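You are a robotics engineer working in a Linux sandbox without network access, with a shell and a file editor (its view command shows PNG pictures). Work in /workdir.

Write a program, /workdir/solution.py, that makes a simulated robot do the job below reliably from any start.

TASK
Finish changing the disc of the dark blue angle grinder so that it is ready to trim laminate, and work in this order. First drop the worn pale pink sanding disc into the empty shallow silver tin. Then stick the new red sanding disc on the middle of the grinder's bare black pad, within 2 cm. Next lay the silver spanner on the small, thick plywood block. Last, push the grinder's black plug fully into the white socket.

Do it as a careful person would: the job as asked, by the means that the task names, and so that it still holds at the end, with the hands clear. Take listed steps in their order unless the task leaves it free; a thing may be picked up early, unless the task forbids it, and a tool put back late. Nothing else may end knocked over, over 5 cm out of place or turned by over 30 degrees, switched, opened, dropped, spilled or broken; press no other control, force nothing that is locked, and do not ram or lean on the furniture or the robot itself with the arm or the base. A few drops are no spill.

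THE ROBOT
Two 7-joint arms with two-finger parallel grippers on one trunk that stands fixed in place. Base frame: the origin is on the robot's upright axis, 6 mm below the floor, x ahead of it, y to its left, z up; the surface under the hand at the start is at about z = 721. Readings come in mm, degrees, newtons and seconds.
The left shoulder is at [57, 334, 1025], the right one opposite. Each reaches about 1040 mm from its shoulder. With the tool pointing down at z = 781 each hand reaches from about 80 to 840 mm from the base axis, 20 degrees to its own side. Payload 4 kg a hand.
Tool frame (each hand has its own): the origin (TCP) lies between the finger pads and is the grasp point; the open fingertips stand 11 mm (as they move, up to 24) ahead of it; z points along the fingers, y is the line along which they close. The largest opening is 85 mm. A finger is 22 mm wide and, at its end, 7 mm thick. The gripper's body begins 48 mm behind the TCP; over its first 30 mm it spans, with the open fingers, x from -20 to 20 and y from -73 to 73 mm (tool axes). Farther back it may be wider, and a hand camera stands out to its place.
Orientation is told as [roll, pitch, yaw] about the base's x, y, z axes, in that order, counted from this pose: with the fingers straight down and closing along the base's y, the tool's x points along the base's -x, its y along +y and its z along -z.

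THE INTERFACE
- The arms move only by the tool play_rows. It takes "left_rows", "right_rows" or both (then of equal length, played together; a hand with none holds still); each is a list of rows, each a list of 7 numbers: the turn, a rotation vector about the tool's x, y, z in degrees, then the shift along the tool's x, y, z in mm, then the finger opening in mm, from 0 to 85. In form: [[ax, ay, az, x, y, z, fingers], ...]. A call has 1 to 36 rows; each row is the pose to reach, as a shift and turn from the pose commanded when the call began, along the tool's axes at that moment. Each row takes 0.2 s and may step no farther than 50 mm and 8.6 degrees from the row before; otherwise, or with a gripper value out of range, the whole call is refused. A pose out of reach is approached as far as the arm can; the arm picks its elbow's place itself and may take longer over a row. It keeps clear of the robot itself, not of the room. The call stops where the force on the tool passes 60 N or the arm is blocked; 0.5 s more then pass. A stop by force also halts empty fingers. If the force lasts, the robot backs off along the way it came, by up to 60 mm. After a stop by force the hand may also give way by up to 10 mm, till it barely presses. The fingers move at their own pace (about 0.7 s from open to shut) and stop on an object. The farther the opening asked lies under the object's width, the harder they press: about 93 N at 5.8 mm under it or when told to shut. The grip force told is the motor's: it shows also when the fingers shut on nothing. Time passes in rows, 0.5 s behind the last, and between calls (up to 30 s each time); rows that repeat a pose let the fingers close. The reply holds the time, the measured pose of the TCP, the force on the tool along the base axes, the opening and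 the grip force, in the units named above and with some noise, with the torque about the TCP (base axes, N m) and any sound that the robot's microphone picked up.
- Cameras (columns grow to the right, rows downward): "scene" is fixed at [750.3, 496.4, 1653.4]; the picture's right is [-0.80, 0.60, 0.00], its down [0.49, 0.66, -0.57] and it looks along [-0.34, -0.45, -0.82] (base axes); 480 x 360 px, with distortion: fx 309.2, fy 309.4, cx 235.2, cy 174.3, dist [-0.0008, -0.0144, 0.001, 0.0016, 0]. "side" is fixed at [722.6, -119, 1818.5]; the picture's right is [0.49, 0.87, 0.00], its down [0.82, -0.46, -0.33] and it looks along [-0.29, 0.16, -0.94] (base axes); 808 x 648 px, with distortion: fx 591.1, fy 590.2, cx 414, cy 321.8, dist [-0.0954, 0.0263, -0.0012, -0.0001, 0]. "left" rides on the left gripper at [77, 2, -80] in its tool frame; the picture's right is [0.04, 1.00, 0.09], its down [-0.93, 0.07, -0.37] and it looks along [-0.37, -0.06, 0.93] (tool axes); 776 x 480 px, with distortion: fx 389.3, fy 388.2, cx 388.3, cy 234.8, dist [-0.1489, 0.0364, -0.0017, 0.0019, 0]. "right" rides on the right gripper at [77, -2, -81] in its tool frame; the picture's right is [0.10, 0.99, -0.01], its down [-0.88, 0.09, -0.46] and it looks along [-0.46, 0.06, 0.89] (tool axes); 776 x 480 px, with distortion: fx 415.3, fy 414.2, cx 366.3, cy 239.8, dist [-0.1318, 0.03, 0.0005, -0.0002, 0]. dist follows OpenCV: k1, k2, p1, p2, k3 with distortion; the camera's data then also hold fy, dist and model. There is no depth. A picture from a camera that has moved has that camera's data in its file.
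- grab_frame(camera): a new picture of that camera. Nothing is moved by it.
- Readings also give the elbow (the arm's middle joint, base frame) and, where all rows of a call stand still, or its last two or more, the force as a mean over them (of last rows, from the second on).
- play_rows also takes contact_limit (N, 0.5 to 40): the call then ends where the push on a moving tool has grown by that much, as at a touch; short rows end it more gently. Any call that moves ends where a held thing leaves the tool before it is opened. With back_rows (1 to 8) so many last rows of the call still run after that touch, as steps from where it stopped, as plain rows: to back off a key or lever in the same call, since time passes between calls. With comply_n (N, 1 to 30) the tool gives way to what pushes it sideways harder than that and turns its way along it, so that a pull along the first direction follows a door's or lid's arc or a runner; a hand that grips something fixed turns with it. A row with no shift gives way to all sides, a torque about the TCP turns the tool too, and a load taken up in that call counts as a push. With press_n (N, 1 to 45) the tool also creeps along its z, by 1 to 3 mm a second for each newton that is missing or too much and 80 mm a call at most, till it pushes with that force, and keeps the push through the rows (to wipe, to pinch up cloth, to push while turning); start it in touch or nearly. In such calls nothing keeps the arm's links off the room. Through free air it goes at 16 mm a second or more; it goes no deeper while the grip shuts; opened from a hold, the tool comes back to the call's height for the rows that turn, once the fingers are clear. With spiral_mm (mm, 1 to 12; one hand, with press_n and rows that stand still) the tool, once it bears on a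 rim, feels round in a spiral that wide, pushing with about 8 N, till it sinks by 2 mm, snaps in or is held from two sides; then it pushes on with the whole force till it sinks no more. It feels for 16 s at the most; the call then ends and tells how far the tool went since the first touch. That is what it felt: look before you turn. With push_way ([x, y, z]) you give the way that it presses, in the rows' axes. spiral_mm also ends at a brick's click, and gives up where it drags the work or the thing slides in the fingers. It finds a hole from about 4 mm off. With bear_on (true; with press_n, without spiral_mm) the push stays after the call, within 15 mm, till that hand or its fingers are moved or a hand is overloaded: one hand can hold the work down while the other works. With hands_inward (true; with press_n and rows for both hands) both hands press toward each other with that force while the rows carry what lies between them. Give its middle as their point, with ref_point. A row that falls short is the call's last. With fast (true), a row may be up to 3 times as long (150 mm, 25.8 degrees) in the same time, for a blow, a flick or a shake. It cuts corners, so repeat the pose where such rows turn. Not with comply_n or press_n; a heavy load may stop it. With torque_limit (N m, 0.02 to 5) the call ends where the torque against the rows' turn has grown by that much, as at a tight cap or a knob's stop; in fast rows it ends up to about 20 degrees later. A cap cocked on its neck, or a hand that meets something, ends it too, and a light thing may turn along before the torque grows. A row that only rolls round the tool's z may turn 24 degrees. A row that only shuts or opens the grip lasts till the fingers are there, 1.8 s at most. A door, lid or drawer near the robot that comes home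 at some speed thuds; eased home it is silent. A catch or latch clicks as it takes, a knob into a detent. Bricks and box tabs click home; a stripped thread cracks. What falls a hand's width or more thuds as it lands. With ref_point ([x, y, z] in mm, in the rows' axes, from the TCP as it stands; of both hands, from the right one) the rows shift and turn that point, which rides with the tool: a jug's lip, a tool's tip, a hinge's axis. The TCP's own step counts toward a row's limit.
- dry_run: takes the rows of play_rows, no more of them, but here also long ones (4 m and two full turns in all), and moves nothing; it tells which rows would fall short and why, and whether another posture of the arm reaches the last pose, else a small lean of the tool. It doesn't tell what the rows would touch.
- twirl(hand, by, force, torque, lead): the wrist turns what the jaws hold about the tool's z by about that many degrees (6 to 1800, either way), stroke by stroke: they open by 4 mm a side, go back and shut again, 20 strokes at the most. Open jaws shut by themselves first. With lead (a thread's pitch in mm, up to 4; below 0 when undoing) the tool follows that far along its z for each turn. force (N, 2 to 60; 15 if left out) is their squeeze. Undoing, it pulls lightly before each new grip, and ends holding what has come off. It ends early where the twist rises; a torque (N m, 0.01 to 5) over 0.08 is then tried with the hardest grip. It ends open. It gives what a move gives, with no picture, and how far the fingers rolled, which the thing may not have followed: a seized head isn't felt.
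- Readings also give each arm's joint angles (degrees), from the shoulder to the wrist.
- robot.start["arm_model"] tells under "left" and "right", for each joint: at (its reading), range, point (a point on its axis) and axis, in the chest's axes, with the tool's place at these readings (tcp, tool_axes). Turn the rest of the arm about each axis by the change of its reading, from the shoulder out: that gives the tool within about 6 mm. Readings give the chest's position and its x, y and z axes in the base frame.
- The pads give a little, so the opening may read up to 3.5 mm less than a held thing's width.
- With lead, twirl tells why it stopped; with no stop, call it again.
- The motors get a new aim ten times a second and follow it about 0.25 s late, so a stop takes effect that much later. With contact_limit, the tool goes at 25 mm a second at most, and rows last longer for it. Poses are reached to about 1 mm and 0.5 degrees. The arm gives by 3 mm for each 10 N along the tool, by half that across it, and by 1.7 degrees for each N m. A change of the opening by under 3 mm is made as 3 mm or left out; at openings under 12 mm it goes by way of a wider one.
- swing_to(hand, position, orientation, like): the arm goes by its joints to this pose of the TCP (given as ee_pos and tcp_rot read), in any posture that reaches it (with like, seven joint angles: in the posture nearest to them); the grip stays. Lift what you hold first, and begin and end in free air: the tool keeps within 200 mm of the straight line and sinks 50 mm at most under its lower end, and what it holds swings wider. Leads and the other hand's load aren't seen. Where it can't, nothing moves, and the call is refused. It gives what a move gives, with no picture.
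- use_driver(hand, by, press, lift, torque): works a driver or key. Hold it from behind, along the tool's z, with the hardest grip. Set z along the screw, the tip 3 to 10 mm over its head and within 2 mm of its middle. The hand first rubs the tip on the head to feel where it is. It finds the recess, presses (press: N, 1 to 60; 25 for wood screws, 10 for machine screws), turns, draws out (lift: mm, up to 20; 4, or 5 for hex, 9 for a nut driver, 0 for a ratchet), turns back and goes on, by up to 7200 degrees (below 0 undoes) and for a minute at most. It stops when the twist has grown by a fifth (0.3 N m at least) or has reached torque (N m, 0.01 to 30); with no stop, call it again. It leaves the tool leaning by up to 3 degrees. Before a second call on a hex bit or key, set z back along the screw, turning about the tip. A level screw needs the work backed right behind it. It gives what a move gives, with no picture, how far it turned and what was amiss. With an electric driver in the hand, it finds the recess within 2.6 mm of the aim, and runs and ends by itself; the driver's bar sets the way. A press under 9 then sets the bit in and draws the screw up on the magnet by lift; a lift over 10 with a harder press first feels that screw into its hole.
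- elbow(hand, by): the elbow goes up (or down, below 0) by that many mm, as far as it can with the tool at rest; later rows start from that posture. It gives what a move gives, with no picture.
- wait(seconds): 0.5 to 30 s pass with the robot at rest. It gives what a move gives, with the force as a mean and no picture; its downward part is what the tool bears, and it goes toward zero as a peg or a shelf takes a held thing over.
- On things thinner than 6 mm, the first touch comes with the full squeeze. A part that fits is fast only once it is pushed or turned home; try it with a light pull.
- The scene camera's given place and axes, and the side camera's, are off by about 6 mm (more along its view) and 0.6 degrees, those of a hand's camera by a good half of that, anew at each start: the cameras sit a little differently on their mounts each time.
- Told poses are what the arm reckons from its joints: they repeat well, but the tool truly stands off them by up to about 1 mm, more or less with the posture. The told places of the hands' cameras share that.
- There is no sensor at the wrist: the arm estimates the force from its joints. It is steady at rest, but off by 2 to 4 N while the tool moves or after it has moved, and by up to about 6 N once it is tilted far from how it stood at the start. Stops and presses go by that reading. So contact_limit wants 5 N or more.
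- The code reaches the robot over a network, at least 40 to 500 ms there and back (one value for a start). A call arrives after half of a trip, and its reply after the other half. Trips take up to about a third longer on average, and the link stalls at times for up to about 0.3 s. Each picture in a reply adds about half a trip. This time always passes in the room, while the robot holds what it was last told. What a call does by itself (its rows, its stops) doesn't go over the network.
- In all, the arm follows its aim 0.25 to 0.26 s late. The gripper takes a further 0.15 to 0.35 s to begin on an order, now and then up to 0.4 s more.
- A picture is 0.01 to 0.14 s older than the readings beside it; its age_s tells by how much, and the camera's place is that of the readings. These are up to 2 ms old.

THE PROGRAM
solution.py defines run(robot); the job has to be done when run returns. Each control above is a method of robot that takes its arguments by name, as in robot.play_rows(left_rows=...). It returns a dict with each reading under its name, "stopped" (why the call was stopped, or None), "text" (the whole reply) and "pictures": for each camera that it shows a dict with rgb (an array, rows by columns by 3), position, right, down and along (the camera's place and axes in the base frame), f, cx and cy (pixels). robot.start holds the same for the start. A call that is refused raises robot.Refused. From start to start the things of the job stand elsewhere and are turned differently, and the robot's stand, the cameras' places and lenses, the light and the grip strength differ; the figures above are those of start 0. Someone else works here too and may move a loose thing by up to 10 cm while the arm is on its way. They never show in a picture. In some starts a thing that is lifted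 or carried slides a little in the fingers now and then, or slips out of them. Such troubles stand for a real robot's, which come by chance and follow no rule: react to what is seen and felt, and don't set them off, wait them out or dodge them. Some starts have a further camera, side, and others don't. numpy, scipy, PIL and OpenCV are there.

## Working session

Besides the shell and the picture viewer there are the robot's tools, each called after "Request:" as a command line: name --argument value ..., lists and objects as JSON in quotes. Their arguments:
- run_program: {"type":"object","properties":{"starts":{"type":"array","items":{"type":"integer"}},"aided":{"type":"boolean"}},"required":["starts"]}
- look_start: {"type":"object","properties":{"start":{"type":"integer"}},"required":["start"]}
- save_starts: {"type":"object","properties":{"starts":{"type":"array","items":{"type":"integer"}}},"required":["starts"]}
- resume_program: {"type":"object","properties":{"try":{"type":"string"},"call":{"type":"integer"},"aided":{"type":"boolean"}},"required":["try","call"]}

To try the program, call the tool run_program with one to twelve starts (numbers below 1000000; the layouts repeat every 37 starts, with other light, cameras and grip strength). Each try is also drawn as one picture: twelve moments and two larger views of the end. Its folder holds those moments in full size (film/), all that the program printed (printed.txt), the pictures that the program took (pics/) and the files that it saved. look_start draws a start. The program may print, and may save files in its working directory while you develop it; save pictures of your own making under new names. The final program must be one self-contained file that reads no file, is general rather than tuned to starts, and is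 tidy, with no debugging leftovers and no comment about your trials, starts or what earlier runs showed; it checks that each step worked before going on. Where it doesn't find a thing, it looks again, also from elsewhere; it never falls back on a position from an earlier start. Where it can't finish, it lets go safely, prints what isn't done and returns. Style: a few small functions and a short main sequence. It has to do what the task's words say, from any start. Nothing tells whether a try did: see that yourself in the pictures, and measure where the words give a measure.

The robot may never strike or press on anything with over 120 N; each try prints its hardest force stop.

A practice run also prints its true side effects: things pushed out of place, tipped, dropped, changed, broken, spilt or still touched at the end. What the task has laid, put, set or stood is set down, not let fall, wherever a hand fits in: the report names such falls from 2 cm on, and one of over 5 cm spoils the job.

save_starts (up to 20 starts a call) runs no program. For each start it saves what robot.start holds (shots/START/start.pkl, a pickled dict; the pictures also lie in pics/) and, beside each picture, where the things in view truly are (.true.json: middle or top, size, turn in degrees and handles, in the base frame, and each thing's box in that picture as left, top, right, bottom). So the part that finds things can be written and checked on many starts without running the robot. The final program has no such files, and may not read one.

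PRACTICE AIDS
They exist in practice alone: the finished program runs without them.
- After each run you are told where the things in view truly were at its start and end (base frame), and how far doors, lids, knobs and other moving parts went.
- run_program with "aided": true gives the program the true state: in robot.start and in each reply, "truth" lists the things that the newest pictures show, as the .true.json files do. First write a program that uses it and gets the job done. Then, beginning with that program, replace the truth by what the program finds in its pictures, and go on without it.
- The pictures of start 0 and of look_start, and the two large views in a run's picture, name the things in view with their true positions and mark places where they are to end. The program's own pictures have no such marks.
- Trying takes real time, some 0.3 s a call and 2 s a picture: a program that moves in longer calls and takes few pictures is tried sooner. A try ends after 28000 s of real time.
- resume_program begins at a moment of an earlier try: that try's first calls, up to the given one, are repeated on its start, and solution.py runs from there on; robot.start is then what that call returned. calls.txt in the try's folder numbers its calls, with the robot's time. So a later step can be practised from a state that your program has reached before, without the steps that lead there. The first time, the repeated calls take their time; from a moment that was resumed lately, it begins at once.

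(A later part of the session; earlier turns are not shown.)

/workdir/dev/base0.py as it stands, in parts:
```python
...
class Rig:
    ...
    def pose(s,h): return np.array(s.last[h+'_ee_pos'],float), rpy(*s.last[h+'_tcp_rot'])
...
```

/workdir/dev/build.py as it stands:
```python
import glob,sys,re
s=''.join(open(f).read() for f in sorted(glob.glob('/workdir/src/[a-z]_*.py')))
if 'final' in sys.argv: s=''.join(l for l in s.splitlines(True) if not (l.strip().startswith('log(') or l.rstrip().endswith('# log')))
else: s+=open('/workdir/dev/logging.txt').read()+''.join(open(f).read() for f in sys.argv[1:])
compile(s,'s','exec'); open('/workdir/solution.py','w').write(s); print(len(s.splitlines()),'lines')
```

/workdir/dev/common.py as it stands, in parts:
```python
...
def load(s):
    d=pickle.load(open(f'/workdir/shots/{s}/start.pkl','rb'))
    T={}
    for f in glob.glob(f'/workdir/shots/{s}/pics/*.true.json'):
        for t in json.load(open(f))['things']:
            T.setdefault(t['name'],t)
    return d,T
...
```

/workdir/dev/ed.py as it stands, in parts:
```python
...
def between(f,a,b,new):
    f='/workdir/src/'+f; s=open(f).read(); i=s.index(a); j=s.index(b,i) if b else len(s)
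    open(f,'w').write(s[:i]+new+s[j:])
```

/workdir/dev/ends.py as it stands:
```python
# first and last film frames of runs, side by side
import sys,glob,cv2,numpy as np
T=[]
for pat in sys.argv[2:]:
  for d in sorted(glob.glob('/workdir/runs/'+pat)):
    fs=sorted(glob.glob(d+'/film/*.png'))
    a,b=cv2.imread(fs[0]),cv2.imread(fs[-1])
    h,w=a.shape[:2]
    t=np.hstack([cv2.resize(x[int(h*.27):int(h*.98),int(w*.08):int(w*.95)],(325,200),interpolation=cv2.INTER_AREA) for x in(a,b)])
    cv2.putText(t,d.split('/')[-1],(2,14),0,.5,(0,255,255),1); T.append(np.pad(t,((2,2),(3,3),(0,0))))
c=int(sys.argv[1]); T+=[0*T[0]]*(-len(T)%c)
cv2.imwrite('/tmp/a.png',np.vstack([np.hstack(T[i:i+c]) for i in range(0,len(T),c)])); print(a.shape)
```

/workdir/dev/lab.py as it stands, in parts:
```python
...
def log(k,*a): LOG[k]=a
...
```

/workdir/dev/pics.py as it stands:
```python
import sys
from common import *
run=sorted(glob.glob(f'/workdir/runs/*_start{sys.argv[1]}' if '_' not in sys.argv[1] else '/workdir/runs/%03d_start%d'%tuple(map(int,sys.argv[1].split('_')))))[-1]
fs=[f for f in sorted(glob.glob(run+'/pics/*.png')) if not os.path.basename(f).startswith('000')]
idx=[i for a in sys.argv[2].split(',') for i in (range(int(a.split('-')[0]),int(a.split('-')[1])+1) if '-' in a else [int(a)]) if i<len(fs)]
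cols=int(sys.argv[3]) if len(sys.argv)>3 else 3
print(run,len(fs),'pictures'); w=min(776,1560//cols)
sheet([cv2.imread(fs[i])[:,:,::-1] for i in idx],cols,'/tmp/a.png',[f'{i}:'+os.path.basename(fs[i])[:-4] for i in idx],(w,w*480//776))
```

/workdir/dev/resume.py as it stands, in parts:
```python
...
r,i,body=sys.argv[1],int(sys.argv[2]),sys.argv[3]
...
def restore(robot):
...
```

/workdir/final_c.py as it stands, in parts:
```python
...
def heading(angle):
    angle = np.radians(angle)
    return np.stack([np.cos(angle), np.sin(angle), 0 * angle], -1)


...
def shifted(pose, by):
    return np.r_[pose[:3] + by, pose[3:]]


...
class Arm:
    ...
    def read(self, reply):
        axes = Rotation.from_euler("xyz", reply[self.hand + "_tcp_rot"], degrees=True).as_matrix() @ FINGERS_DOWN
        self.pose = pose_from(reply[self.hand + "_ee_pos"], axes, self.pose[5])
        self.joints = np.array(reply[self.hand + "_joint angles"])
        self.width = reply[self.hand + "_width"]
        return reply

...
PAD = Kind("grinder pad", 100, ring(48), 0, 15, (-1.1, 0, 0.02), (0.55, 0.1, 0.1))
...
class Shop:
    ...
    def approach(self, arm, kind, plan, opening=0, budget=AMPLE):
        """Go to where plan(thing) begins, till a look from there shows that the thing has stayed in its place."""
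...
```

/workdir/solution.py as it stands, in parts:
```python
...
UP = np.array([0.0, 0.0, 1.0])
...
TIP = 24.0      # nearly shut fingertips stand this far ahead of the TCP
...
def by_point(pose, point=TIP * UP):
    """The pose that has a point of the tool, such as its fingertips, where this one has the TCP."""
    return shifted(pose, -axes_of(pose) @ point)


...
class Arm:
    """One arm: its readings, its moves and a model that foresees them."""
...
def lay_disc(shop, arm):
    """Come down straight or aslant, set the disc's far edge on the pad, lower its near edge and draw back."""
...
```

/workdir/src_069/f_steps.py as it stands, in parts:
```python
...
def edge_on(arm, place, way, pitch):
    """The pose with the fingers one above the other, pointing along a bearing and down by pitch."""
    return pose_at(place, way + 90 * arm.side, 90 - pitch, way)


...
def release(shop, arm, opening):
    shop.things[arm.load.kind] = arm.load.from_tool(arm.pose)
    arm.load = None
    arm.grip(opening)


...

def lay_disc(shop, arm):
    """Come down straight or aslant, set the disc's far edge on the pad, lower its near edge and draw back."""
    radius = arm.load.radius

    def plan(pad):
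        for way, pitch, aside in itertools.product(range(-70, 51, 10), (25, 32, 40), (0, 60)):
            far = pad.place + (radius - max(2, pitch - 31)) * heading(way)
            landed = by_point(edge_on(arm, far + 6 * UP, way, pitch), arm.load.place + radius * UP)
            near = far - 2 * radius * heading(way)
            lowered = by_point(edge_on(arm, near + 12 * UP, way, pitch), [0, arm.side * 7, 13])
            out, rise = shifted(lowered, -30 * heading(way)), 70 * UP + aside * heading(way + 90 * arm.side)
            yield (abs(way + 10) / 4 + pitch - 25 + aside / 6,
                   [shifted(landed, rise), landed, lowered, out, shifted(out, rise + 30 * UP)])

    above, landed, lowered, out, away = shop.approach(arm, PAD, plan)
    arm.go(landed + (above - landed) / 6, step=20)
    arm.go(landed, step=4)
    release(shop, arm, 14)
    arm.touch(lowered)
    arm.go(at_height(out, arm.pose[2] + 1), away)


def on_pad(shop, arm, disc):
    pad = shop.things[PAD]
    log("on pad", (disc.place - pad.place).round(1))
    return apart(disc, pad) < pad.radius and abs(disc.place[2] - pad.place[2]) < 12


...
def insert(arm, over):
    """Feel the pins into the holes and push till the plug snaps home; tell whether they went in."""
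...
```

Request:
run_program --starts '[173,174,175,176,177,178,179,180,181,182,183,184]'

```text
start 173: the program ran to its end; ended at 481 s after 182 calls; force stops 0; side effects: none; picture: runs/070_start173/film.png
truly, at the start (base frame, mm): used sanding disc middle [566.0, -211.0, 897.0], turned 84.0 degrees; shallow tin middle [798.0, -256.0, 802.0], turned -167.0 degrees; new coarse disc middle [578.0, -11.0, 851.0], turned 84.0 degrees; grinder pad face top [798.0, 270.0, 879.0], turned 84.0 degrees; spanner middle [724.0, -83.0, 779.0], turned -171.0 degrees; plywood block middle [532.0, 140.0, 784.0], turned 165.0 degrees; grinder plug middle [470.0, -354.0, 798.0], turned 145.0 degrees; socket middle [387.0, -507.0, 809.0], turned 84.0 degrees; wood stain tin middle [588.0, -208.0, 836.0], turned 84.0 degrees; small wax polish tin middle [578.0, -11.0, 813.0], turned 84.0 degrees; grinder cord middle [463.0, 224.0, 781.0]; glue spreader middle [779.0, 147.0, 1043.0], turned 162.0 degrees; claw hammer middle [565.0, -527.0, 790.0], turned 91.0 degrees; cut-off glue bottle middle [779.0, 147.0, 909.0], turned 137.0 degrees; grinder switch middle [694.0, 246.0, 806.0], slid to 0.0 (shut 0.0, open 11.0); laminate chip middle [675.0, -428.0, 776.0], turned 159.0 degrees
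truly, at the end (base frame, mm): used sanding disc middle [801.0, -256.0, 780.0], turned 102.0 degrees; shallow tin middle [798.0, -256.0, 802.0], turned -167.0 degrees; new coarse disc middle [793.0, 268.0, 879.0], turned 55.0 degrees; grinder pad face top [798.0, 270.0, 879.0], turned 96.0 degrees; spanner middle [531.0, 139.0, 797.0], turned 165.0 degrees; plywood block middle [532.0, 140.0, 784.0], turned 165.0 degrees; grinder plug middle [387.0, -507.0, 822.0], turned 85.0 degrees; socket middle [387.0, -507.0, 809.0], turned 84.0 degrees; claw hammer middle [565.0, -527.0, 790.0], turned 91.0 degrees; wood stain tin middle [588.0, -208.0, 836.0], turned 84.0 degrees; laminate chip middle [675.0, -428.0, 776.0], turned 159.0 degrees
truly, parts that move: grinder switch slides from 0 (shut) to 11 (open) mm: 0 at the start, 0 to 0 on the way, 0 at the end; grinder pad turns from 0 (shut) to 360 (open) degrees: 0 at the start, 0 to 12 on the way, 12 at the end

start 174: the program ran to its end; ended at 574 s after 245 calls; force stops 0; side effects: none; picture: runs/070_start174/film.png
truly, at the start (base frame, mm): used sanding disc middle [515.0, -131.0, 911.0], turned 90.0 degrees; shallow tin middle [736.0, -135.0, 814.0], turned -19.0 degrees; new coarse disc middle [506.0, 71.0, 861.0], turned 90.0 degrees; grinder pad face top [697.0, 378.0, 892.0], turned 90.0 degrees; spanner middle [644.0, 2.0, 791.0], turned -20.0 degrees; plywood block middle [388.0, 213.0, 796.0], turned -63.0 degrees; grinder plug middle [462.0, -258.0, 810.0], turned -36.0 degrees; socket middle [366.0, -449.0, 821.0], turned 90.0 degrees; glue spreader middle [622.0, 198.0, 1090.0], turned 143.0 degrees; wood stain tin middle [537.0, -126.0, 849.0], turned 90.0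 degrees; cut-off glue bottle middle [622.0, 198.0, 938.0], turned 118.0 degrees; small wax polish tin middle [506.0, 71.0, 824.0], turned 90.0 degrees; claw hammer middle [548.0, -450.0, 803.0], turned 97.0 degrees
truly, at the end (base frame, mm): used sanding disc middle [740.0, -135.0, 792.0], turned 115.0 degrees; shallow tin middle [736.0, -135.0, 814.0], turned -19.0 degrees; new coarse disc middle [691.0, 380.0, 893.0], turned 49.0 degrees; grinder pad face top [697.0, 378.0, 892.0], turned 89.0 degrees; spanner middle [390.0, 211.0, 809.0], turned -63.0 degrees; plywood block middle [388.0, 213.0, 796.0], turned -63.0 degrees; grinder plug middle [367.0, -449.0, 835.0], turned -90.0 degrees; socket middle [366.0, -449.0, 821.0], turned 90.0 degrees; glue spreader middle [622.0, 198.0, 1090.0], turned 143.0 degrees; angle grinder middle [571.0, 378.0, 825.0], turned 0.0 degrees; claw hammer middle [548.0, -450.0, 803.0], turned 97.0 degrees; grinder pad middle [697.0, 378.0, 886.0], turned to -1.5 degrees (shut 0.0, open 360.0); grinder switch middle [596.0, 343.0, 819.0], slid to 0.0 (shut 0.0, open 11.0); flat file middle [622.0, 487.0, 790.0], turned 172.0 degrees; cut-off glue bottle middle [622.0, 198.0, 938.0], turned 118.0 degrees; white drawer front middle [692.0, -509.0, 795.0], turned 84.0 degrees
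truly, parts that move: grinder switch slides from 0 (shut) to 11 (open) mm: 0 at the start, 0 to 0 on the way, 0 at the end; grinder pad turns from 0 (shut) to 360 (open) degrees: 0 at the start, -1.5 to 0 on the way, -1.5 at the end; spindle lock button slides from 0 (shut) to 4 (open) mm: -0 at the start, -0 to -0 on the way, -0 at the end

start 175: the program ran to its end; ended at 565 s after 226 calls; force stops 1, the hardest at 71 N; side effects: none; picture: runs/070_start175/film.png
truly, at the start (base frame, mm): used sanding disc middle [507.0, -33.0, 817.0], turned 85.0 degrees; shallow tin middle [714.0, -61.0, 730.0], turned 22.0 degrees; new coarse disc middle [514.0, 150.0, 771.0], turned 85.0 degrees; grinder pad face top [711.0, 412.0, 800.0], turned 85.0 degrees; spanner middle [608.0, 57.0, 709.0], turned 0.0 degrees; plywood block middle [469.0, 310.0, 714.0], turned -9.0 degrees; grinder plug middle [386.0, -68.0, 726.0], turned 54.0 degrees; socket middle [348.0, -307.0, 735.0], turned 85.0 degrees; glue spreader middle [619.0, 262.0, 965.0], turned 108.0 degrees; cut-off glue bottle middle [619.0, 262.0, 835.0], turned 83.0 degrees; grinder pad middle [711.0, 412.0, 794.0], turned to 0.0 degrees (shut 0.0, open 360.0); grinder switch middle [616.0, 388.0, 734.0], slid to 0.0 (shut 0.0, open 10.0); angle grinder middle [597.0, 422.0, 740.0], turned -5.0 degrees; grinder cord middle [439.0, 333.0, 714.0]; claw hammer middle [509.0, -322.0, 719.0], turned 92.0 degrees; small wax polish tin middle [514.0, 150.0, 738.0], turned 85.0 degrees
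truly, at the end (base frame, mm): used sanding disc middle [716.0, -60.0, 710.0], turned 45.0 degrees; shallow tin middle [714.0, -61.0, 730.0], turned 22.0 degrees; new coarse disc middle [716.0, 414.0, 801.0], turned 109.0 degrees; grinder pad face top [711.0, 412.0, 800.0], turned 83.0 degrees; spanner middle [475.0, 310.0, 725.0], turned -9.0 degrees; plywood block middle [469.0, 310.0, 714.0], turned -9.0 degrees; grinder plug middle [348.0, -307.0, 749.0], turned 85.0 degrees; socket middle [348.0, -307.0, 735.0], turned 85.0 degrees; glue spreader middle [619.0, 262.0, 965.0], turned 108.0 degrees; cut-off glue bottle middle [619.0, 262.0, 835.0], turned 83.0 degrees
truly, parts that move: grinder pad turns from 0 (shut) to 360 (open) degrees: 0 at the start, -1.9 to 1 on the way, -1.9 at the end; grinder switch slides from 0 (shut) to 10 (open) mm: 0 at the start, 0 to 0 on the way, 0 at the end

start 176: the program ran to its end; ended at 516 s after 197 calls; force stops 0; side effects: none; picture: runs/070_start176/film.png
truly, at the start (base frame, mm): used sanding disc middle [503.0, -158.0, 820.0], turned 88.0 degrees; shallow tin middle [751.0, -26.0, 732.0], turned 176.0 degrees; new coarse disc middle [499.0, 27.0, 773.0], turned 88.0 degrees; grinder pad face top [682.0, 300.0, 803.0], turned 88.0 degrees; spanner middle [651.0, -13.0, 711.0], turned 78.0 degrees; plywood block middle [515.0, 187.0, 716.0], turned 178.0 degrees; grinder plug middle [428.0, -267.0, 728.0], turned 102.0 degrees; socket middle [358.0, -442.0, 737.0], turned 88.0 degrees; glue spreader middle [661.0, 169.0, 961.0], turned 137.0 degrees; cut-off glue bottle middle [661.0, 169.0, 834.0], turned 112.0 degrees; grinder switch middle [589.0, 271.0, 736.0], slid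 to 0.0 (shut 0.0, open 10.0); grinder cord middle [436.0, 215.0, 716.0]; small wax polish tin middle [499.0, 27.0, 740.0], turned 88.0 degrees; grinder pad middle [682.0, 300.0, 797.0], turned to 0.0 degrees (shut 0.0, open 360.0); angle grinder middle [568.0, 304.0, 742.0], turned -2.0 degrees; wood stain tin middle [523.0, -154.0, 763.0], turned 88.0 degrees
truly, at the end (base frame, mm): used sanding disc middle [757.0, -27.0, 712.0], turned 99.0 degrees; shallow tin middle [753.0, -26.0, 732.0], turned 176.0 degrees; new coarse disc middle [680.0, 301.0, 803.0], turned 38.0 degrees; grinder pad face top [682.0, 300.0, 803.0], turned 88.0 degrees; spanner middle [515.0, 187.0, 729.0], turned 29.0 degrees; plywood block middle [516.0, 187.0, 716.0], turned 178.0 degrees; grinder plug middle [358.0, -442.0, 751.0], turned 90.0 degrees; socket middle [358.0, -442.0, 737.0], turned 88.0 degrees; glue spreader middle [661.0, 169.0, 961.0], turned 137.0 degrees; claw hammer middle [522.0, -448.0, 721.0], turned 95.0 degrees
truly, parts that move: grinder switch slides from 0 (shut) to 10 (open) mm: 0 at the start, 0 to 0 on the way, 0 at the end; grinder pad turns from 0 (shut) to 360 (open) degrees: 0 at the start, -1 to 0 on the way, -0.7 at the end

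start 177: the program ran to its end; ended at 711 s after 263 calls; force stops 0; side effects: none; picture: runs/070_start177/film.png
truly, at the start (base frame, mm): used sanding disc middle [579.0, -149.0, 902.0], turned 94.0 degrees; shallow tin middle [829.0, -69.0, 805.0], turned -106.0 degrees; new coarse disc middle [557.0, 51.0, 857.0], turned 94.0 degrees; grinder pad face top [729.0, 367.0, 883.0], turned 94.0 degrees; spanner middle [793.0, 74.0, 783.0], turned -152.0 degrees; plywood block middle [431.0, 124.0, 788.0], turned -90.0 degrees; grinder plug middle [458.0, -212.0, 801.0], turned -6.0 degrees; socket middle [451.0, -473.0, 812.0], turned 94.0 degrees; wood stain tin middle [601.0, -143.0, 840.0], turned 94.0 degrees; glue spreader middle [687.0, 179.0, 1060.0], turned 111.0 degrees; claw hammer middle [631.0, -463.0, 794.0], turned 100.0 degrees; cut-off glue bottle middle [687.0, 179.0, 919.0], turned 86.0 degrees; small wax polish tin middle [557.0, 51.0, 817.0], turned 94.0 degrees; grinder cord middle [424.0, 233.0, 787.0]; laminate chip middle [720.0, -348.0, 780.0], turned -148.0 degrees; amber screw tub middle [786.0, -309.0, 820.0], turned 130.0 degrees
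truly, at the end (base frame, mm): used sanding disc middle [831.0, -73.0, 784.0], turned 107.0 degrees; shallow tin middle [828.0, -73.0, 805.0], turned -104.0 degrees; new coarse disc middle [734.0, 368.0, 884.0], turned 54.0 degrees; grinder pad face top [729.0, 367.0, 883.0], turned 96.0 degrees; spanner middle [432.0, 120.0, 801.0], turned -89.0 degrees; plywood block middle [431.0, 124.0, 788.0], turned -90.0 degrees; grinder plug middle [451.0, -473.0, 826.0], turned -86.0 degrees; socket middle [451.0, -473.0, 812.0], turned 94.0 degrees; angle grinder middle [604.0, 360.0, 817.0], turned 4.0 degrees; glue spreader middle [687.0, 179.0, 1060.0], turned 111.0 degrees; claw hammer middle [631.0, -463.0, 794.0], turned 100.0 degrees; grinder switch middle [630.0, 326.0, 810.0], slid to 0.0 (shut 0.0, open 11.0); grinder pad middle [729.0, 367.0, 876.0], turned to 2.0 degrees (shut 0.0, open 360.0); flat file middle [652.0, 445.0, 781.0], turned -173.0 degrees; grinder cord middle [410.0, 206.0, 784.0]
truly, parts that move: grinder switch slides from 0 (shut) to 11 (open) mm: 0 at the start, 0 to 0 on the way, 0 at the end; grinder pad turns from 0 (shut) to 360 (open) degrees: 0 at the start, 0 to 2 on the way, 2 at the end; spindle lock button slides from 0 (shut) to 4 (open) mm: -0 at the start, -0 to -0 on the way, -0 at the end

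start 178: the program ran to its end; ended at 493 s after 195 calls; force stops 0; side effects: none; picture: runs/070_start178/film.png
truly, at the start (base frame, mm): used sanding disc middle [535.0, -237.0, 909.0], turned 85.0 degrees; shallow tin middle [812.0, -289.0, 811.0], turned 155.0 degrees; new coarse disc middle [543.0, -31.0, 857.0], turned 85.0 degrees; grinder pad face top [763.0, 262.0, 890.0], turned 85.0 degrees; spanner middle [754.0, -68.0, 788.0], turned 41.0 degrees; plywood block middle [545.0, 123.0, 793.0], turned 158.0 degrees; grinder plug middle [510.0, -348.0, 801.0], turned 126.0 degrees; socket middle [358.0, -545.0, 818.0], turned 85.0 degrees; claw hammer middle [539.0, -561.0, 800.0], turned 92.0 degrees; glue spreader middle [713.0, 58.0, 1089.0], turned 100.0 degrees; wood stain tin middle [558.0, -234.0, 846.0], turned 85.0 degrees; laminate chip middle [653.0, -466.0, 784.0], turned 48.0 degrees; amber screw tub middle [723.0, -403.0, 826.0], turned 130.0 degrees; cut-off glue bottle middle [713.0, 58.0, 936.0], turned 75.0 degrees; small wax polish tin middle [543.0, -31.0, 820.0], turned 85.0 degrees; grinder cord middle [431.0, 202.0, 790.0]
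truly, at the end (base frame, mm): used sanding disc middle [817.0, -289.0, 789.0], turned 118.0 degrees; shallow tin middle [812.0, -289.0, 811.0], turned 155.0 degrees; new coarse disc middle [763.0, 263.0, 890.0], turned 82.0 degrees; grinder pad face top [763.0, 262.0, 890.0], turned 83.0 degrees; spanner middle [546.0, 124.0, 806.0], turned -21.0 degrees; plywood block middle [545.0, 123.0, 793.0], turned 158.0 degrees; grinder plug middle [358.0, -545.0, 832.0], turned 85.0 degrees; socket middle [358.0, -545.0, 818.0], turned 85.0 degrees; claw hammer middle [539.0, -561.0, 800.0], turned 92.0 degrees; wood stain tin middle [558.0, -234.0, 846.0], turned 85.0 degrees; laminate chip middle [653.0, -466.0, 784.0], turned 48.0 degrees; amber screw tub middle [723.0, -403.0, 826.0], turned 130.0 degrees
truly, parts that move: grinder switch slides from 0 (shut) to 12 (open) mm: 0 at the start, 0 to 0 on the way, 0 at the end; grinder pad turns from 0 (shut) to 360 (open) degrees: 0 at the start, -1.9 to 0 on the way, -1.9 at the end; spindle lock button slides from 0 (shut) to 4 (open) mm: -0 at the start, -0 to -0 on the way, -0 at the end

start 179: the program ran to its end; ended at 449 s after 183 calls; force stops 0; side effects: none; picture: runs/070_start179/film.png
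truly, at the start (base frame, mm): used sanding disc middle [530.0, -142.0, 822.0], turned 86.0 degrees; shallow tin middle [740.0, -144.0, 734.0], turned -15.0 degrees; new coarse disc middle [535.0, 42.0, 777.0], turned 86.0 degrees; grinder pad face top [730.0, 305.0, 805.0], turned 86.0 degrees; spanner middle [696.0, -47.0, 714.0], turned -163.0 degrees; plywood block middle [541.0, 185.0, 718.0], turned -147.0 degrees; grinder plug middle [410.0, -207.0, 730.0], turned -110.0 degrees; socket middle [372.0, -418.0, 740.0], turned 86.0 degrees; glue spreader middle [680.0, 128.0, 952.0], turned 76.0 degrees; cut-off glue bottle middle [680.0, 128.0, 831.0], turned 51.0 degrees; claw hammer middle [536.0, -432.0, 725.0], turned 93.0 degrees; small wax polish tin middle [535.0, 42.0, 743.0], turned 86.0 degrees; amber screw tub middle [673.0, -283.0, 747.0], turned 134.0 degrees; wood stain tin middle [549.0, -139.0, 766.0], turned 86.0 degrees; laminate chip middle [631.0, -337.0, 711.0], turned 152.0 degrees; grinder cord middle [416.0, 198.0, 713.0]
truly, at the end (base frame, mm): used sanding disc middle [742.0, -146.0, 715.0], turned 98.0 degrees; shallow tin middle [740.0, -144.0, 734.0], turned -15.0 degrees; new coarse disc middle [737.0, 307.0, 806.0], turned 137.0 degrees; grinder pad face top [730.0, 305.0, 805.0], turned 85.0 degrees; spanner middle [541.0, 184.0, 730.0], turned -146.0 degrees; plywood block middle [541.0, 185.0, 718.0], turned -147.0 degrees; grinder plug middle [372.0, -418.0, 753.0], turned -94.0 degrees; socket middle [372.0, -418.0, 740.0], turned 86.0 degrees
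truly, parts that move: grinder pad turns from 0 (shut) to 360 (open) degrees: 0 at the start, -0.6 to 0.1 on the way, -0.6 at the end; grinder switch slides from 0 (shut) to 10 (open) mm: 0 at the start, 0 to 0 on the way, 0 at the end

start 180: the program ran to its end; ended at 526 s after 203 calls; force stops 0; side effects: none; picture: runs/070_start180/film.png
truly, at the start (base frame, mm): used sanding disc middle [501.0, -59.0, 795.0], turned 95.0 degrees; shallow tin middle [669.0, -63.0, 709.0], turned 84.0 degrees; new coarse disc middle [477.0, 119.0, 748.0], turned 95.0 degrees; grinder pad face top [623.0, 405.0, 778.0], turned 95.0 degrees; spanner middle [631.0, 110.0, 689.0], turned -134.0 degrees; plywood block middle [411.0, 240.0, 694.0], turned -107.0 degrees; grinder plug middle [367.0, -148.0, 703.0], turned -77.0 degrees; socket middle [392.0, -350.0, 714.0], turned 95.0 degrees; glue spreader middle [626.0, 249.0, 932.0], turned 167.0 degrees; wood stain tin middle [519.0, -53.0, 740.0], turned 95.0 degrees; cut-off glue bottle middle [626.0, 249.0, 809.0], turned 142.0 degrees; claw hammer middle [551.0, -338.0, 699.0], turned 102.0 degrees; amber screw tub middle [643.0, -178.0, 722.0], turned 140.0 degrees; laminate chip middle [622.0, -245.0, 686.0], turned -177.0 degrees; grinder pad middle [623.0, 405.0, 773.0], turned to 0.0 degrees (shut 0.0, open 360.0); grinder switch middle [536.0, 366.0, 713.0], slid to 0.0 (shut 0.0, open 10.0)
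truly, at the end (base frame, mm): used sanding disc middle [671.0, -64.0, 690.0], turned 48.0 degrees; shallow tin middle [669.0, -63.0, 709.0], turned 84.0 degrees; new coarse disc middle [626.0, 402.0, 779.0], turned 37.0 degrees; grinder pad face top [623.0, 405.0, 778.0], turned 94.0 degrees; spanner middle [411.0, 239.0, 706.0], turned -151.0 degrees; plywood block middle [411.0, 240.0, 694.0], turned -107.0 degrees; grinder plug middle [392.0, -350.0, 728.0], turned -85.0 degrees; socket middle [392.0, -350.0, 714.0], turned 95.0 degrees; glue spreader middle [626.0, 249.0, 932.0], turned 167.0 degrees; grinder pad middle [623.0, 405.0, 773.0], turned to -1.0 degrees (shut 0.0, open 360.0); angle grinder middle [512.0, 395.0, 719.0], turned 5.0 degrees
truly, parts that move: grinder pad turns from 0 (shut) to 360 (open) degrees: 0 at the start, -1 to 0 on the way, -1 at the end; grinder switch slides from 0 (shut) to 10 (open) mm: 0 at the start, 0 to 0 on the way, 0 at the end

start 181: the program ran to its end; ended at 464 s after 193 calls; force stops 0; side effects: disc coarse was dropped, not set down; picture: runs/070_start181/film.png
truly, at the start (base frame, mm): used sanding disc middle [530.0, -160.0, 831.0], turned 85.0 degrees; shallow tin middle [682.0, -178.0, 741.0], turned 83.0 degrees; new coarse disc middle [537.0, 28.0, 788.0], turned 85.0 degrees; grinder pad face top [737.0, 297.0, 813.0], turned 85.0 degrees; spanner middle [643.0, -24.0, 720.0], turned 53.0 degrees; plywood block middle [420.0, 33.0, 725.0], turned -78.0 degrees; grinder plug middle [445.0, -95.0, 737.0], turned -139.0 degrees; socket middle [369.0, -441.0, 747.0], turned 85.0 degrees; glue spreader middle [685.0, 132.0, 996.0], turned 158.0 degrees; cut-off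 glue bottle middle [685.0, 132.0, 856.0], turned 133.0 degrees; small wax polish tin middle [537.0, 28.0, 752.0], turned 85.0 degrees; wood stain tin middle [551.0, -156.0, 773.0], turned 85.0 degrees; claw hammer middle [536.0, -455.0, 731.0], turned 92.0 degrees; grinder switch middle [640.0, 272.0, 746.0], slid to 0.0 (shut 0.0, open 11.0); amber screw tub middle [689.0, -306.0, 755.0], turned 52.0 degrees; angle grinder middle [621.0, 306.0, 752.0], turned -5.0 degrees
truly, at the end (base frame, mm): used sanding disc middle [684.0, -183.0, 721.0], turned 56.0 degrees; shallow tin middle [682.0, -178.0, 741.0], turned 83.0 degrees; new coarse disc middle [644.0, 314.0, 777.0], turned 136.0 degrees; grinder pad face top [737.0, 297.0, 813.0], turned 85.0 degrees; spanner middle [643.0, -24.0, 720.0], turned 53.0 degrees; plywood block middle [420.0, 33.0, 725.0], turned -78.0 degrees; grinder plug middle [445.0, -95.0, 737.0], turned -139.0 degrees; socket middle [369.0, -441.0, 747.0], turned 85.0 degrees; claw hammer middle [536.0, -455.0, 731.0], turned 92.0 degrees
truly, parts that move: grinder switch slides from 0 (shut) to 11 (open) mm: 0 at the start, 0 to 0 on the way, 0 at the end; grinder pad turns from 0 (shut) to 360 (open) degrees: 0 at the start, -0.6 to 0 on the way, -0.5 at the end
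Not done: new disc onto the pad, spanner onto the block, plug into the socket (the new disc did not get there).

start 182: the program ran to its end; ended at 574 s after 221 calls; force stops 0; side effects: none; picture: runs/070_start182/film.png
truly, at the start (base frame, mm): used sanding disc middle [529.0, -202.0, 832.0], turned 85.0 degrees; shallow tin middle [766.0, -244.0, 742.0], turned 68.0 degrees; new coarse disc middle [537.0, -13.0, 788.0], turned 85.0 degrees; grinder pad face top [740.0, 256.0, 814.0], turned 85.0 degrees; spanner middle [773.0, -48.0, 720.0], turned -4.0 degrees; plywood block middle [423.0, 89.0, 725.0], turned 100.0 degrees; grinder plug middle [404.0, -187.0, 738.0], turned 137.0 degrees; socket middle [364.0, -483.0, 747.0], turned 85.0 degrees; glue spreader middle [638.0, 140.0, 997.0], turned 110.0 degrees; cut-off glue bottle middle [638.0, 140.0, 856.0], turned 85.0 degrees; small wax polish tin middle [537.0, -13.0, 752.0], turned 85.0 degrees; grinder switch middle [643.0, 232.0, 746.0], slid to 0.0 (shut 0.0, open 11.0); wood stain tin middle [549.0, -198.0, 774.0], turned 85.0 degrees; angle grinder middle [624.0, 266.0, 752.0], turned -5.0 degrees; grinder pad middle [740.0, 256.0, 808.0], turned to -0.0 degrees (shut 0.0, open 360.0); claw hammer middle [530.0, -499.0, 731.0], turned 92.0 degrees
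truly, at the end (base frame, mm): used sanding disc middle [771.0, -244.0, 721.0], turned 105.0 degrees; shallow tin middle [766.0, -244.0, 742.0], turned 68.0 degrees; new coarse disc middle [734.0, 256.0, 815.0], turned 134.0 degrees; grinder pad face top [740.0, 256.0, 814.0], turned 84.0 degrees; spanner middle [424.0, 92.0, 737.0], turned -81.0 degrees; plywood block middle [423.0, 89.0, 725.0], turned 100.0 degrees; grinder plug middle [364.0, -483.0, 761.0], turned 85.0 degrees; socket middle [364.0, -483.0, 747.0], turned 85.0 degrees; glue spreader middle [638.0, 140.0, 997.0], turned 110.0 degrees; claw hammer middle [530.0, -499.0, 731.0], turned 92.0 degrees
truly, parts that move: grinder switch slides from 0 (shut) to 11 (open) mm: 0 at the start, 0 to 0 on the way, 0 at the end; grinder pad turns from 0 (shut) to 360 (open) degrees: -0 at the start, -0.6 to -0 on the way, -0.5 at the end

start 183: the program ran to its end; ended at 550 s after 201 calls; force stops 0; side effects: none; picture: runs/070_start183/film.png
truly, at the start (base frame, mm): used sanding disc middle [499.0, -199.0, 907.0], turned 88.0 degrees; shallow tin middle [749.0, -230.0, 809.0], turned 42.0 degrees; new coarse disc middle [498.0, 6.0, 860.0], turned 88.0 degrees; grinder pad face top [706.0, 309.0, 888.0], turned 88.0 degrees; spanner middle [705.0, 5.0, 786.0], turned -101.0 degrees; plywood block middle [401.0, 175.0, 791.0], turned 18.0 degrees; grinder plug middle [472.0, -310.0, 805.0], turned -36.0 degrees; socket middle [335.0, -515.0, 816.0], turned 88.0 degrees; glue spreader middle [662.0, 131.0, 1047.0], turned 69.0 degrees; small wax polish tin middle [498.0, 6.0, 821.0], turned 88.0 degrees; cut-off glue bottle middle [662.0, 131.0, 914.0], turned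 44.0 degrees; grinder cord middle [374.0, 205.0, 791.0]; wood stain tin middle [522.0, -195.0, 844.0], turned 88.0 degrees; grinder switch middle [601.0, 278.0, 814.0], slid to 0.0 (shut 0.0, open 12.0); angle grinder middle [578.0, 314.0, 821.0], turned -2.0 degrees; claw hammer middle [518.0, -523.0, 798.0], turned 95.0 degrees
truly, at the end (base frame, mm): used sanding disc middle [753.0, -228.0, 787.0], turned 114.0 degrees; shallow tin middle [749.0, -230.0, 809.0], turned 42.0 degrees; new coarse disc middle [712.0, 308.0, 889.0], turned 138.0 degrees; grinder pad face top [706.0, 309.0, 888.0], turned 87.0 degrees; spanner middle [396.0, 174.0, 804.0], turned -177.0 degrees; plywood block middle [401.0, 175.0, 791.0], turned 18.0 degrees; grinder plug middle [335.0, -515.0, 830.0], turned -92.0 degrees; socket middle [335.0, -515.0, 816.0], turned 88.0 degrees; claw hammer middle [518.0, -523.0, 798.0], turned 95.0 degrees; angle grinder middle [578.0, 314.0, 821.0], turned -2.0 degrees; flat file middle [635.0, 397.0, 784.0], turned -179.0 degrees; laminate chip middle [629.0, -416.0, 783.0], turned -164.0 degrees; grinder pad middle [706.0, 309.0, 882.0], turned to -0.5 degrees (shut 0.0, open 360.0); wood stain tin middle [522.0, -195.0, 844.0], turned 88.0 degrees; grinder switch middle [601.0, 278.0, 814.0], slid to 0.0 (shut 0.0, open 12.0); glue spreader middle [662.0, 131.0, 1047.0], turned 69.0 degrees
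truly, parts that move: grinder switch slides from 0 (shut) to 12 (open) mm: 0 at the start, 0 to 0 on the way, 0 at the end; grinder pad turns from 0 (shut) to 360 (open) degrees: 0 at the start, -0.5 to 0.5 on the way, -0.5 at the end

start 184: the program ran to its end; ended at 445 s after 183 calls; force stops 0; side effects: none; picture: runs/070_start184/film.png
truly, at the start (base frame, mm): used sanding disc middle [524.0, -139.0, 831.0], turned 89.0 degrees; shallow tin middle [730.0, -153.0, 743.0], turned -78.0 degrees; new coarse disc middle [518.0, 46.0, 786.0], turned 89.0 degrees; grinder pad face top [700.0, 323.0, 814.0], turned 89.0 degrees; spanner middle [636.0, 28.0, 722.0], turned 41.0 degrees; plywood block middle [447.0, 187.0, 727.0], turned 119.0 degrees; grinder plug middle [432.0, -289.0, 739.0], turned 146.0 degrees; socket middle [381.0, -426.0, 748.0], turned 89.0 degrees; glue spreader middle [680.0, 203.0, 977.0], turned 146.0 degrees; cut-off glue bottle middle [680.0, 203.0, 848.0], turned 121.0 degrees; wood stain tin middle [543.0, -135.0, 774.0], turned 89.0 degrees; grinder switch middle [606.0, 293.0, 747.0], slid to 0.0 (shut 0.0, open 10.0); claw hammer middle [546.0, -431.0, 732.0], turned 96.0 degrees; angle grinder middle [585.0, 326.0, 753.0], turned -1.0 degrees; small wax polish tin middle [518.0, 46.0, 752.0], turned 89.0 degrees; grinder pad middle [700.0, 323.0, 808.0], turned to 0.0 degrees (shut 0.0, open 360.0)
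truly, at the end (base frame, mm): used sanding disc middle [727.0, -153.0, 723.0], turned 100.0 degrees; shallow tin middle [730.0, -153.0, 743.0], turned -78.0 degrees; new coarse disc middle [702.0, 322.0, 815.0], turned 29.0 degrees; grinder pad face top [700.0, 323.0, 814.0], turned 89.0 degrees; spanner middle [447.0, 185.0, 738.0], turned 120.0 degrees; plywood block middle [447.0, 187.0, 727.0], turned 119.0 degrees; grinder plug middle [381.0, -426.0, 762.0], turned 89.0 degrees; socket middle [381.0, -426.0, 748.0], turned 89.0 degrees; glue spreader middle [680.0, 203.0, 977.0], turned 146.0 degrees
truly, parts that move: grinder switch slides from 0 (shut) to 10 (open) mm: 0 at the start, 0 to 0 on the way, 0 at the end; grinder pad turns from 0 (shut) to 360 (open) degrees: 0 at the start, 0 to 0.3 on the way, 0.3 at the end
```

```bash
cd /workdir && python3 dev/ends.py 3 '070*' && cp /tmp/a.png /tmp/b.png; python3 dev/pics.py 70_181 30,31,32,33,34,35 3; sed -n 78,104p runs/070_start181/calls.txt | tr '\n' ';'
```

```text
(400, 640, 3)
/workdir/runs/070_start181 59 pictures
78 164.5 s grab_frame;79 166.5 s play_rows;80 173.0 s play_rows;81 173.1 s grab_frame;82 174.6 s play_rows;83 176.4 s play_rows;84 178.2 s play_rows;85 179.4 s play_rows;86 181.2 s play_rows;87 182.5 s play_rows;88 184.5 s play_rows;89 186.3 s play_rows;90 194.1 s play_rows;91 194.2 s grab_frame;92 195.5 s play_rows;93 196.7 s play_rows;94 198.3 s play_rows;95 202.9 s play_rows;96 204.6 s play_rows;97 206.6 s play_rows;98 213.2 s play_rows;99 213.3 s grab_frame;100 218.7 s play_rows;101 218.8 s grab_frame;102 222.6 s play_rows;103 222.7 s grab_frame;104 226.3 s play_rows;
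```

View /tmp/b.png

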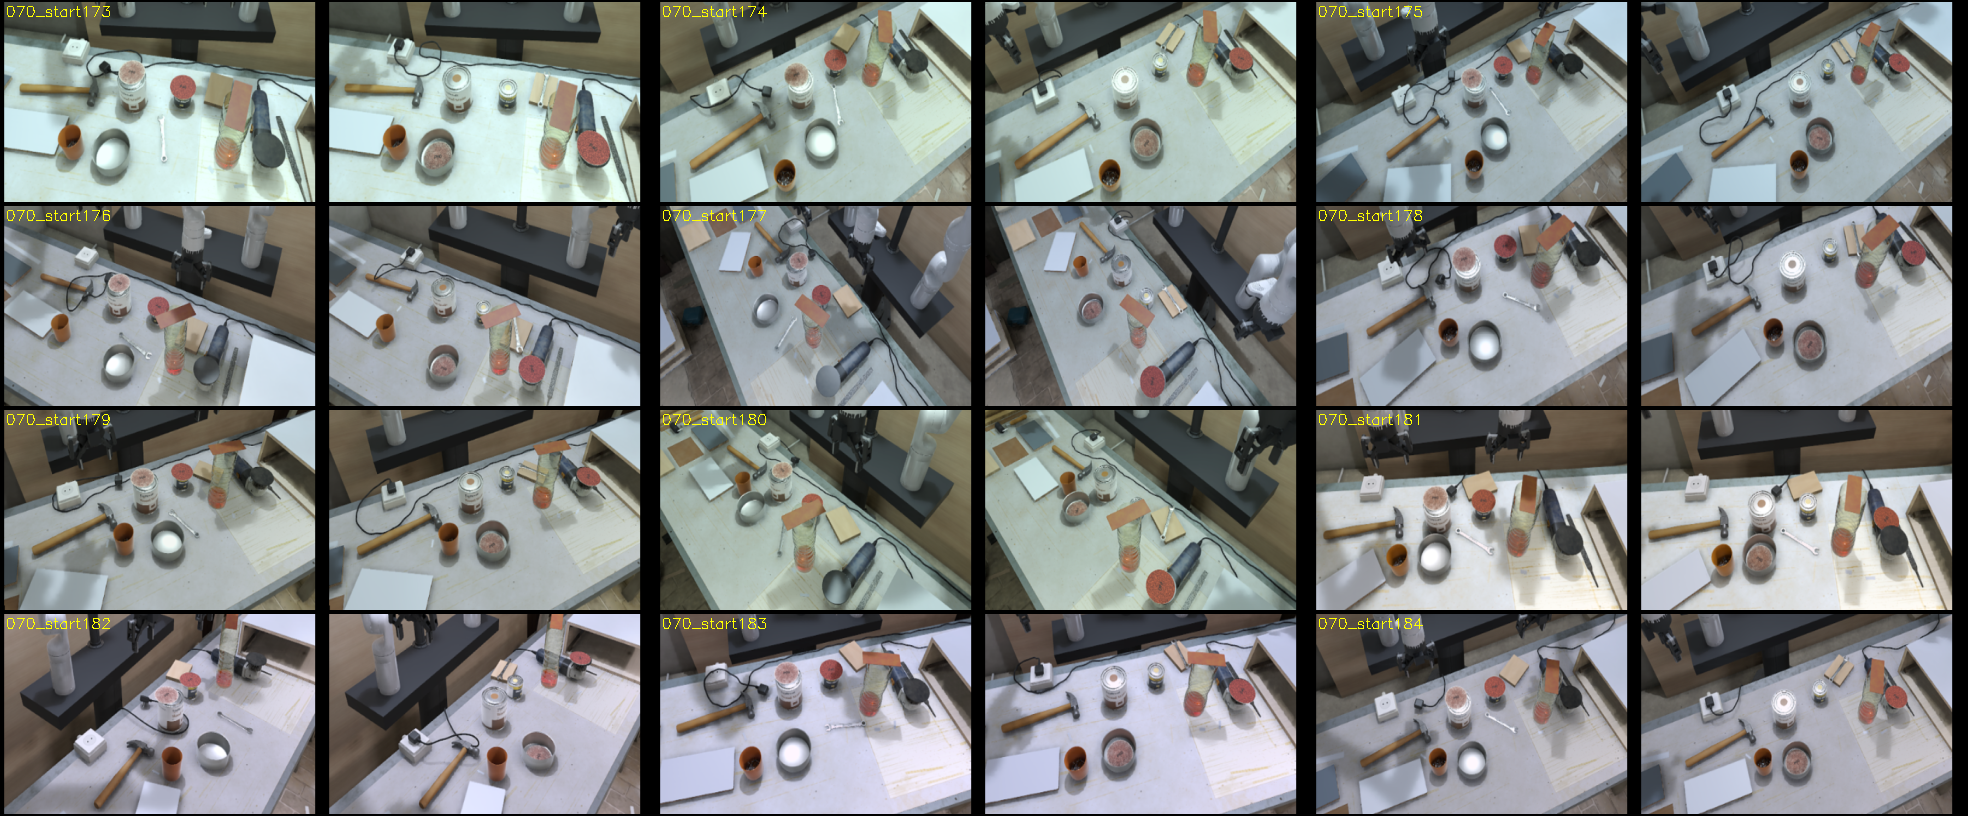

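View /tmp/a.png

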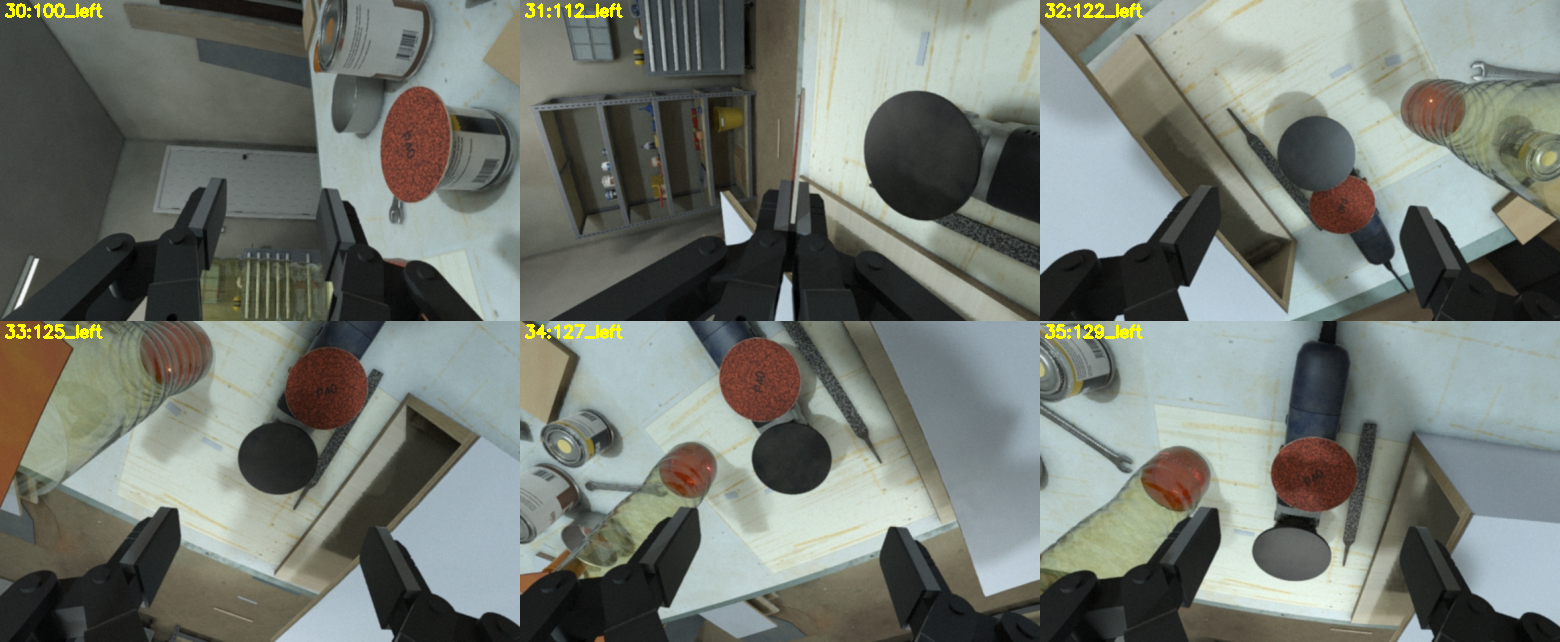

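```bash
cd /workdir/dev && cat > /tmp/body.txt <<'E'

def peek(robot, shop, arm, tag):
    r=robot.grab_frame(camera='left')
    for t in r.get('truth') or []:
        if t['name']=='new coarse disc':
            print(tag, (np.array(t['centre'])-[737,297,813]).round(1), 'tilt', t.get('tilt'), 'tip', (by_point(arm.pose,-TIP*UP)[:3]-[737,297,813]).round(1), arm.width)

def run(robot):
    shop=restore(robot); arm=shop.left
    print(arm.pose.round(1), 'pitch', 90-np.hypot(*arm.pose[3:5]).round())
    go,touch,grip=Arm.go,Arm.touch,Arm.grip
    def go2(a,*poses,**k):
        for p in poses:
            if np.abs(p-a.pose).max()>2: go(a,p,**k); peek(robot,shop,a,'go')
    def touch2(a,p,**k):
        for q in np.linspace(a.pose,p,4)[1:]: s=touch(a,q,**k); peek(robot,shop,a,'touch %s'%s)
    def grip2(a,w): grip(a,w); peek(robot,shop,a,'grip')
    Arm.go,Arm.touch,Arm.grip=go2,touch2,grip2
    lay_disc(shop, arm)
E
python3 resume.py 64_144 31 /tmp/body.txt; grep -c "'new disc', \[" ../solution.py
```

```text
1390 lines
1
```

Request:
resume_program --try "070_start181" --call 91 --aided true

```text
start 181: the program ran to its end; ended at 209 s after 19 calls; force stops 0; side effects: disc coarse tipped; disc coarse was dropped, not set down; picture: runs/071_start181/film.png
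truly, at the start (base frame, mm): used sanding disc middle [530.0, -160.0, 831.0], turned 85.0 degrees; shallow tin middle [682.0, -178.0, 741.0], turned 83.0 degrees; new coarse disc middle [537.0, 28.0, 788.0], turned 85.0 degrees; grinder pad face top [737.0, 297.0, 813.0], turned 85.0 degrees; spanner middle [643.0, -24.0, 720.0], turned 53.0 degrees; plywood block middle [420.0, 33.0, 725.0], turned -78.0 degrees; grinder plug middle [445.0, -95.0, 737.0], turned -139.0 degrees; socket middle [369.0, -441.0, 747.0], turned 85.0 degrees; glue spreader middle [685.0, 132.0, 996.0], turned 158.0 degrees; cut-off glue bottle middle [685.0, 132.0, 856.0], turned 133.0 degrees; small wax polish tin middle [537.0, 28.0, 752.0], turned 85.0 degrees; wood stain tin middle [551.0, -156.0, 773.0], turned 85.0 degrees; claw hammer middle [536.0, -455.0, 731.0], turned 92.0 degrees; grinder switch middle [640.0, 272.0, 746.0], slid to 0.0 (shut 0.0, open 11.0); amber screw tub middle [689.0, -306.0, 755.0], turned 52.0 degrees; angle grinder middle [621.0, 306.0, 752.0], turned -5.0 degrees
truly, at the end (base frame, mm): used sanding disc middle [684.0, -183.0, 721.0], turned 56.0 degrees; shallow tin middle [682.0, -178.0, 741.0], turned 83.0 degrees; new coarse disc middle [688.0, 306.0, 813.0], turned 21.0 degrees; grinder pad face top [737.0, 297.0, 813.0], turned 85.0 degrees; spanner middle [643.0, -24.0, 720.0], turned 53.0 degrees; plywood block middle [420.0, 33.0, 725.0], turned -78.0 degrees; grinder plug middle [445.0, -95.0, 737.0], turned -139.0 degrees; socket middle [369.0, -441.0, 747.0], turned 85.0 degrees; grinder pad middle [737.0, 297.0, 807.0], turned to -0.0 degrees (shut 0.0, open 360.0); angle grinder middle [621.0, 306.0, 752.0], turned -5.0 degrees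; glue spreader middle [685.0, 132.0, 996.0], turned 158.0 degrees; grinder switch middle [640.0, 272.0, 746.0], slid to 0.0 (shut 0.0, open 11.0); cut-off glue bottle middle [685.0, 132.0, 856.0], turned 133.0 degrees; flat file middle [726.0, 380.0, 719.0], turned -179.0 degrees; laminate chip middle [801.0, 209.0, 717.0], turned 83.0 degrees; laminate chip middle [771.0, 137.0, 717.0], turned -110.0 degrees
truly, parts that move: grinder switch slides from 0 (shut) to 11 (open) mm: 0 at the start, 0 to 0 on the way, 0 at the end; grinder pad turns from 0 (shut) to 360 (open) degrees: 0 at the start, 0 to 0 on the way, -0 at the end
[708.  301.2 932.1 -10.7 -56.8  79.7] pitch 32.0
go [ -2.  -1. 103.] tilt 32 tip [-13.2   2.1 110.5] 1.2
go [-8.  1. 47.] tilt 32 tip [-12.7   3.2  51.2] 1.2
go [-8.  1. 37.] tilt 32 tip [-12.9   2.4  41.1] 1.2
grip [-12.   1.  31.] tilt 39 tip [-13.    2.5  41.3] 14.0
touch False [-17.   2.  24.] tilt 28 tip [-20.8   3.5  30.8] 14.0
touch False [-23.   3.  18.] tilt 20 tip [-28.6   5.2  19.9] 14.0
touch False [-28.   4.  13.] tilt 14 tip [-35.3   6.8  10.3] 14.0
go [-57.   9.  13.] tilt 14 tip [-66.3  11.6  10.4] 14.0
go [-45.   9.  10.] tilt 107 tip [-65.1  12.6 111.1] 14.0
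```

```bash
cd /workdir/dev && python3 - <<'E'
import sys; sys.path.insert(0,'/workdir/dev')
from ed import *
between('f_steps.py','def lay_disc(','def on_pad(','''def lay_disc(shop, arm):
    """Set the disc's far edge on the pad, open the fingers and tip them till its near edge slides off the lower one."""
    radius, opening = arm.load.radius, 40

    def plan(pad):
        for way, pitch, steep, aside in itertools.product(range(-70, 51, 10), (25, 32), (58, 50, 42), (0, 60)):
            far = pad.place + (radius - 2) * heading(way)
            landed = by_point(edge_on(arm, far + 6 * UP, way, pitch), arm.load.place + radius * UP)
            near = pad.place - (radius - 12) * heading(way)
            tipped = by_point(edge_on(arm, near + 10 * UP, way, steep), [0, arm.side * opening / 2, TIP])
            out, rise = shifted(tipped, -30 * heading(way)), 70 * UP + aside * heading(way + 90 * arm.side)
            yield (abs(way + 10) / 4 + pitch - 25 + (58 - steep) ** 2 / 3 + aside / 6,
                   [shifted(landed, rise), landed, tipped, out, shifted(out, rise + 30 * UP)])

    above, landed, tipped, out, away = shop.approach(arm, PAD, plan)
    log("TROUBLE", "pitch %.0f steep %.0f" % (90 - np.hypot(*landed[3:5]), 90 - np.hypot(*tipped[3:5])))
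    arm.go(landed + (above - landed) / 6, step=20)
    arm.go(landed, step=4)
    release(shop, arm, opening)
    arm.go(*np.linspace(landed, tipped, 12), out, step=4)
    arm.go(away)


''')
E
python3 - <<'E'
s=open('/tmp/body.txt').read()
s=s.replace("        for p in poses:\n","        for p in (poses if len(poses)<10 else poses[2::3]+poses[-1:]):\n")
open('/tmp/body.txt','w').write(s)
E
python3 resume.py 64_144 31 /tmp/body.txt
```

```text
1391 lines
```

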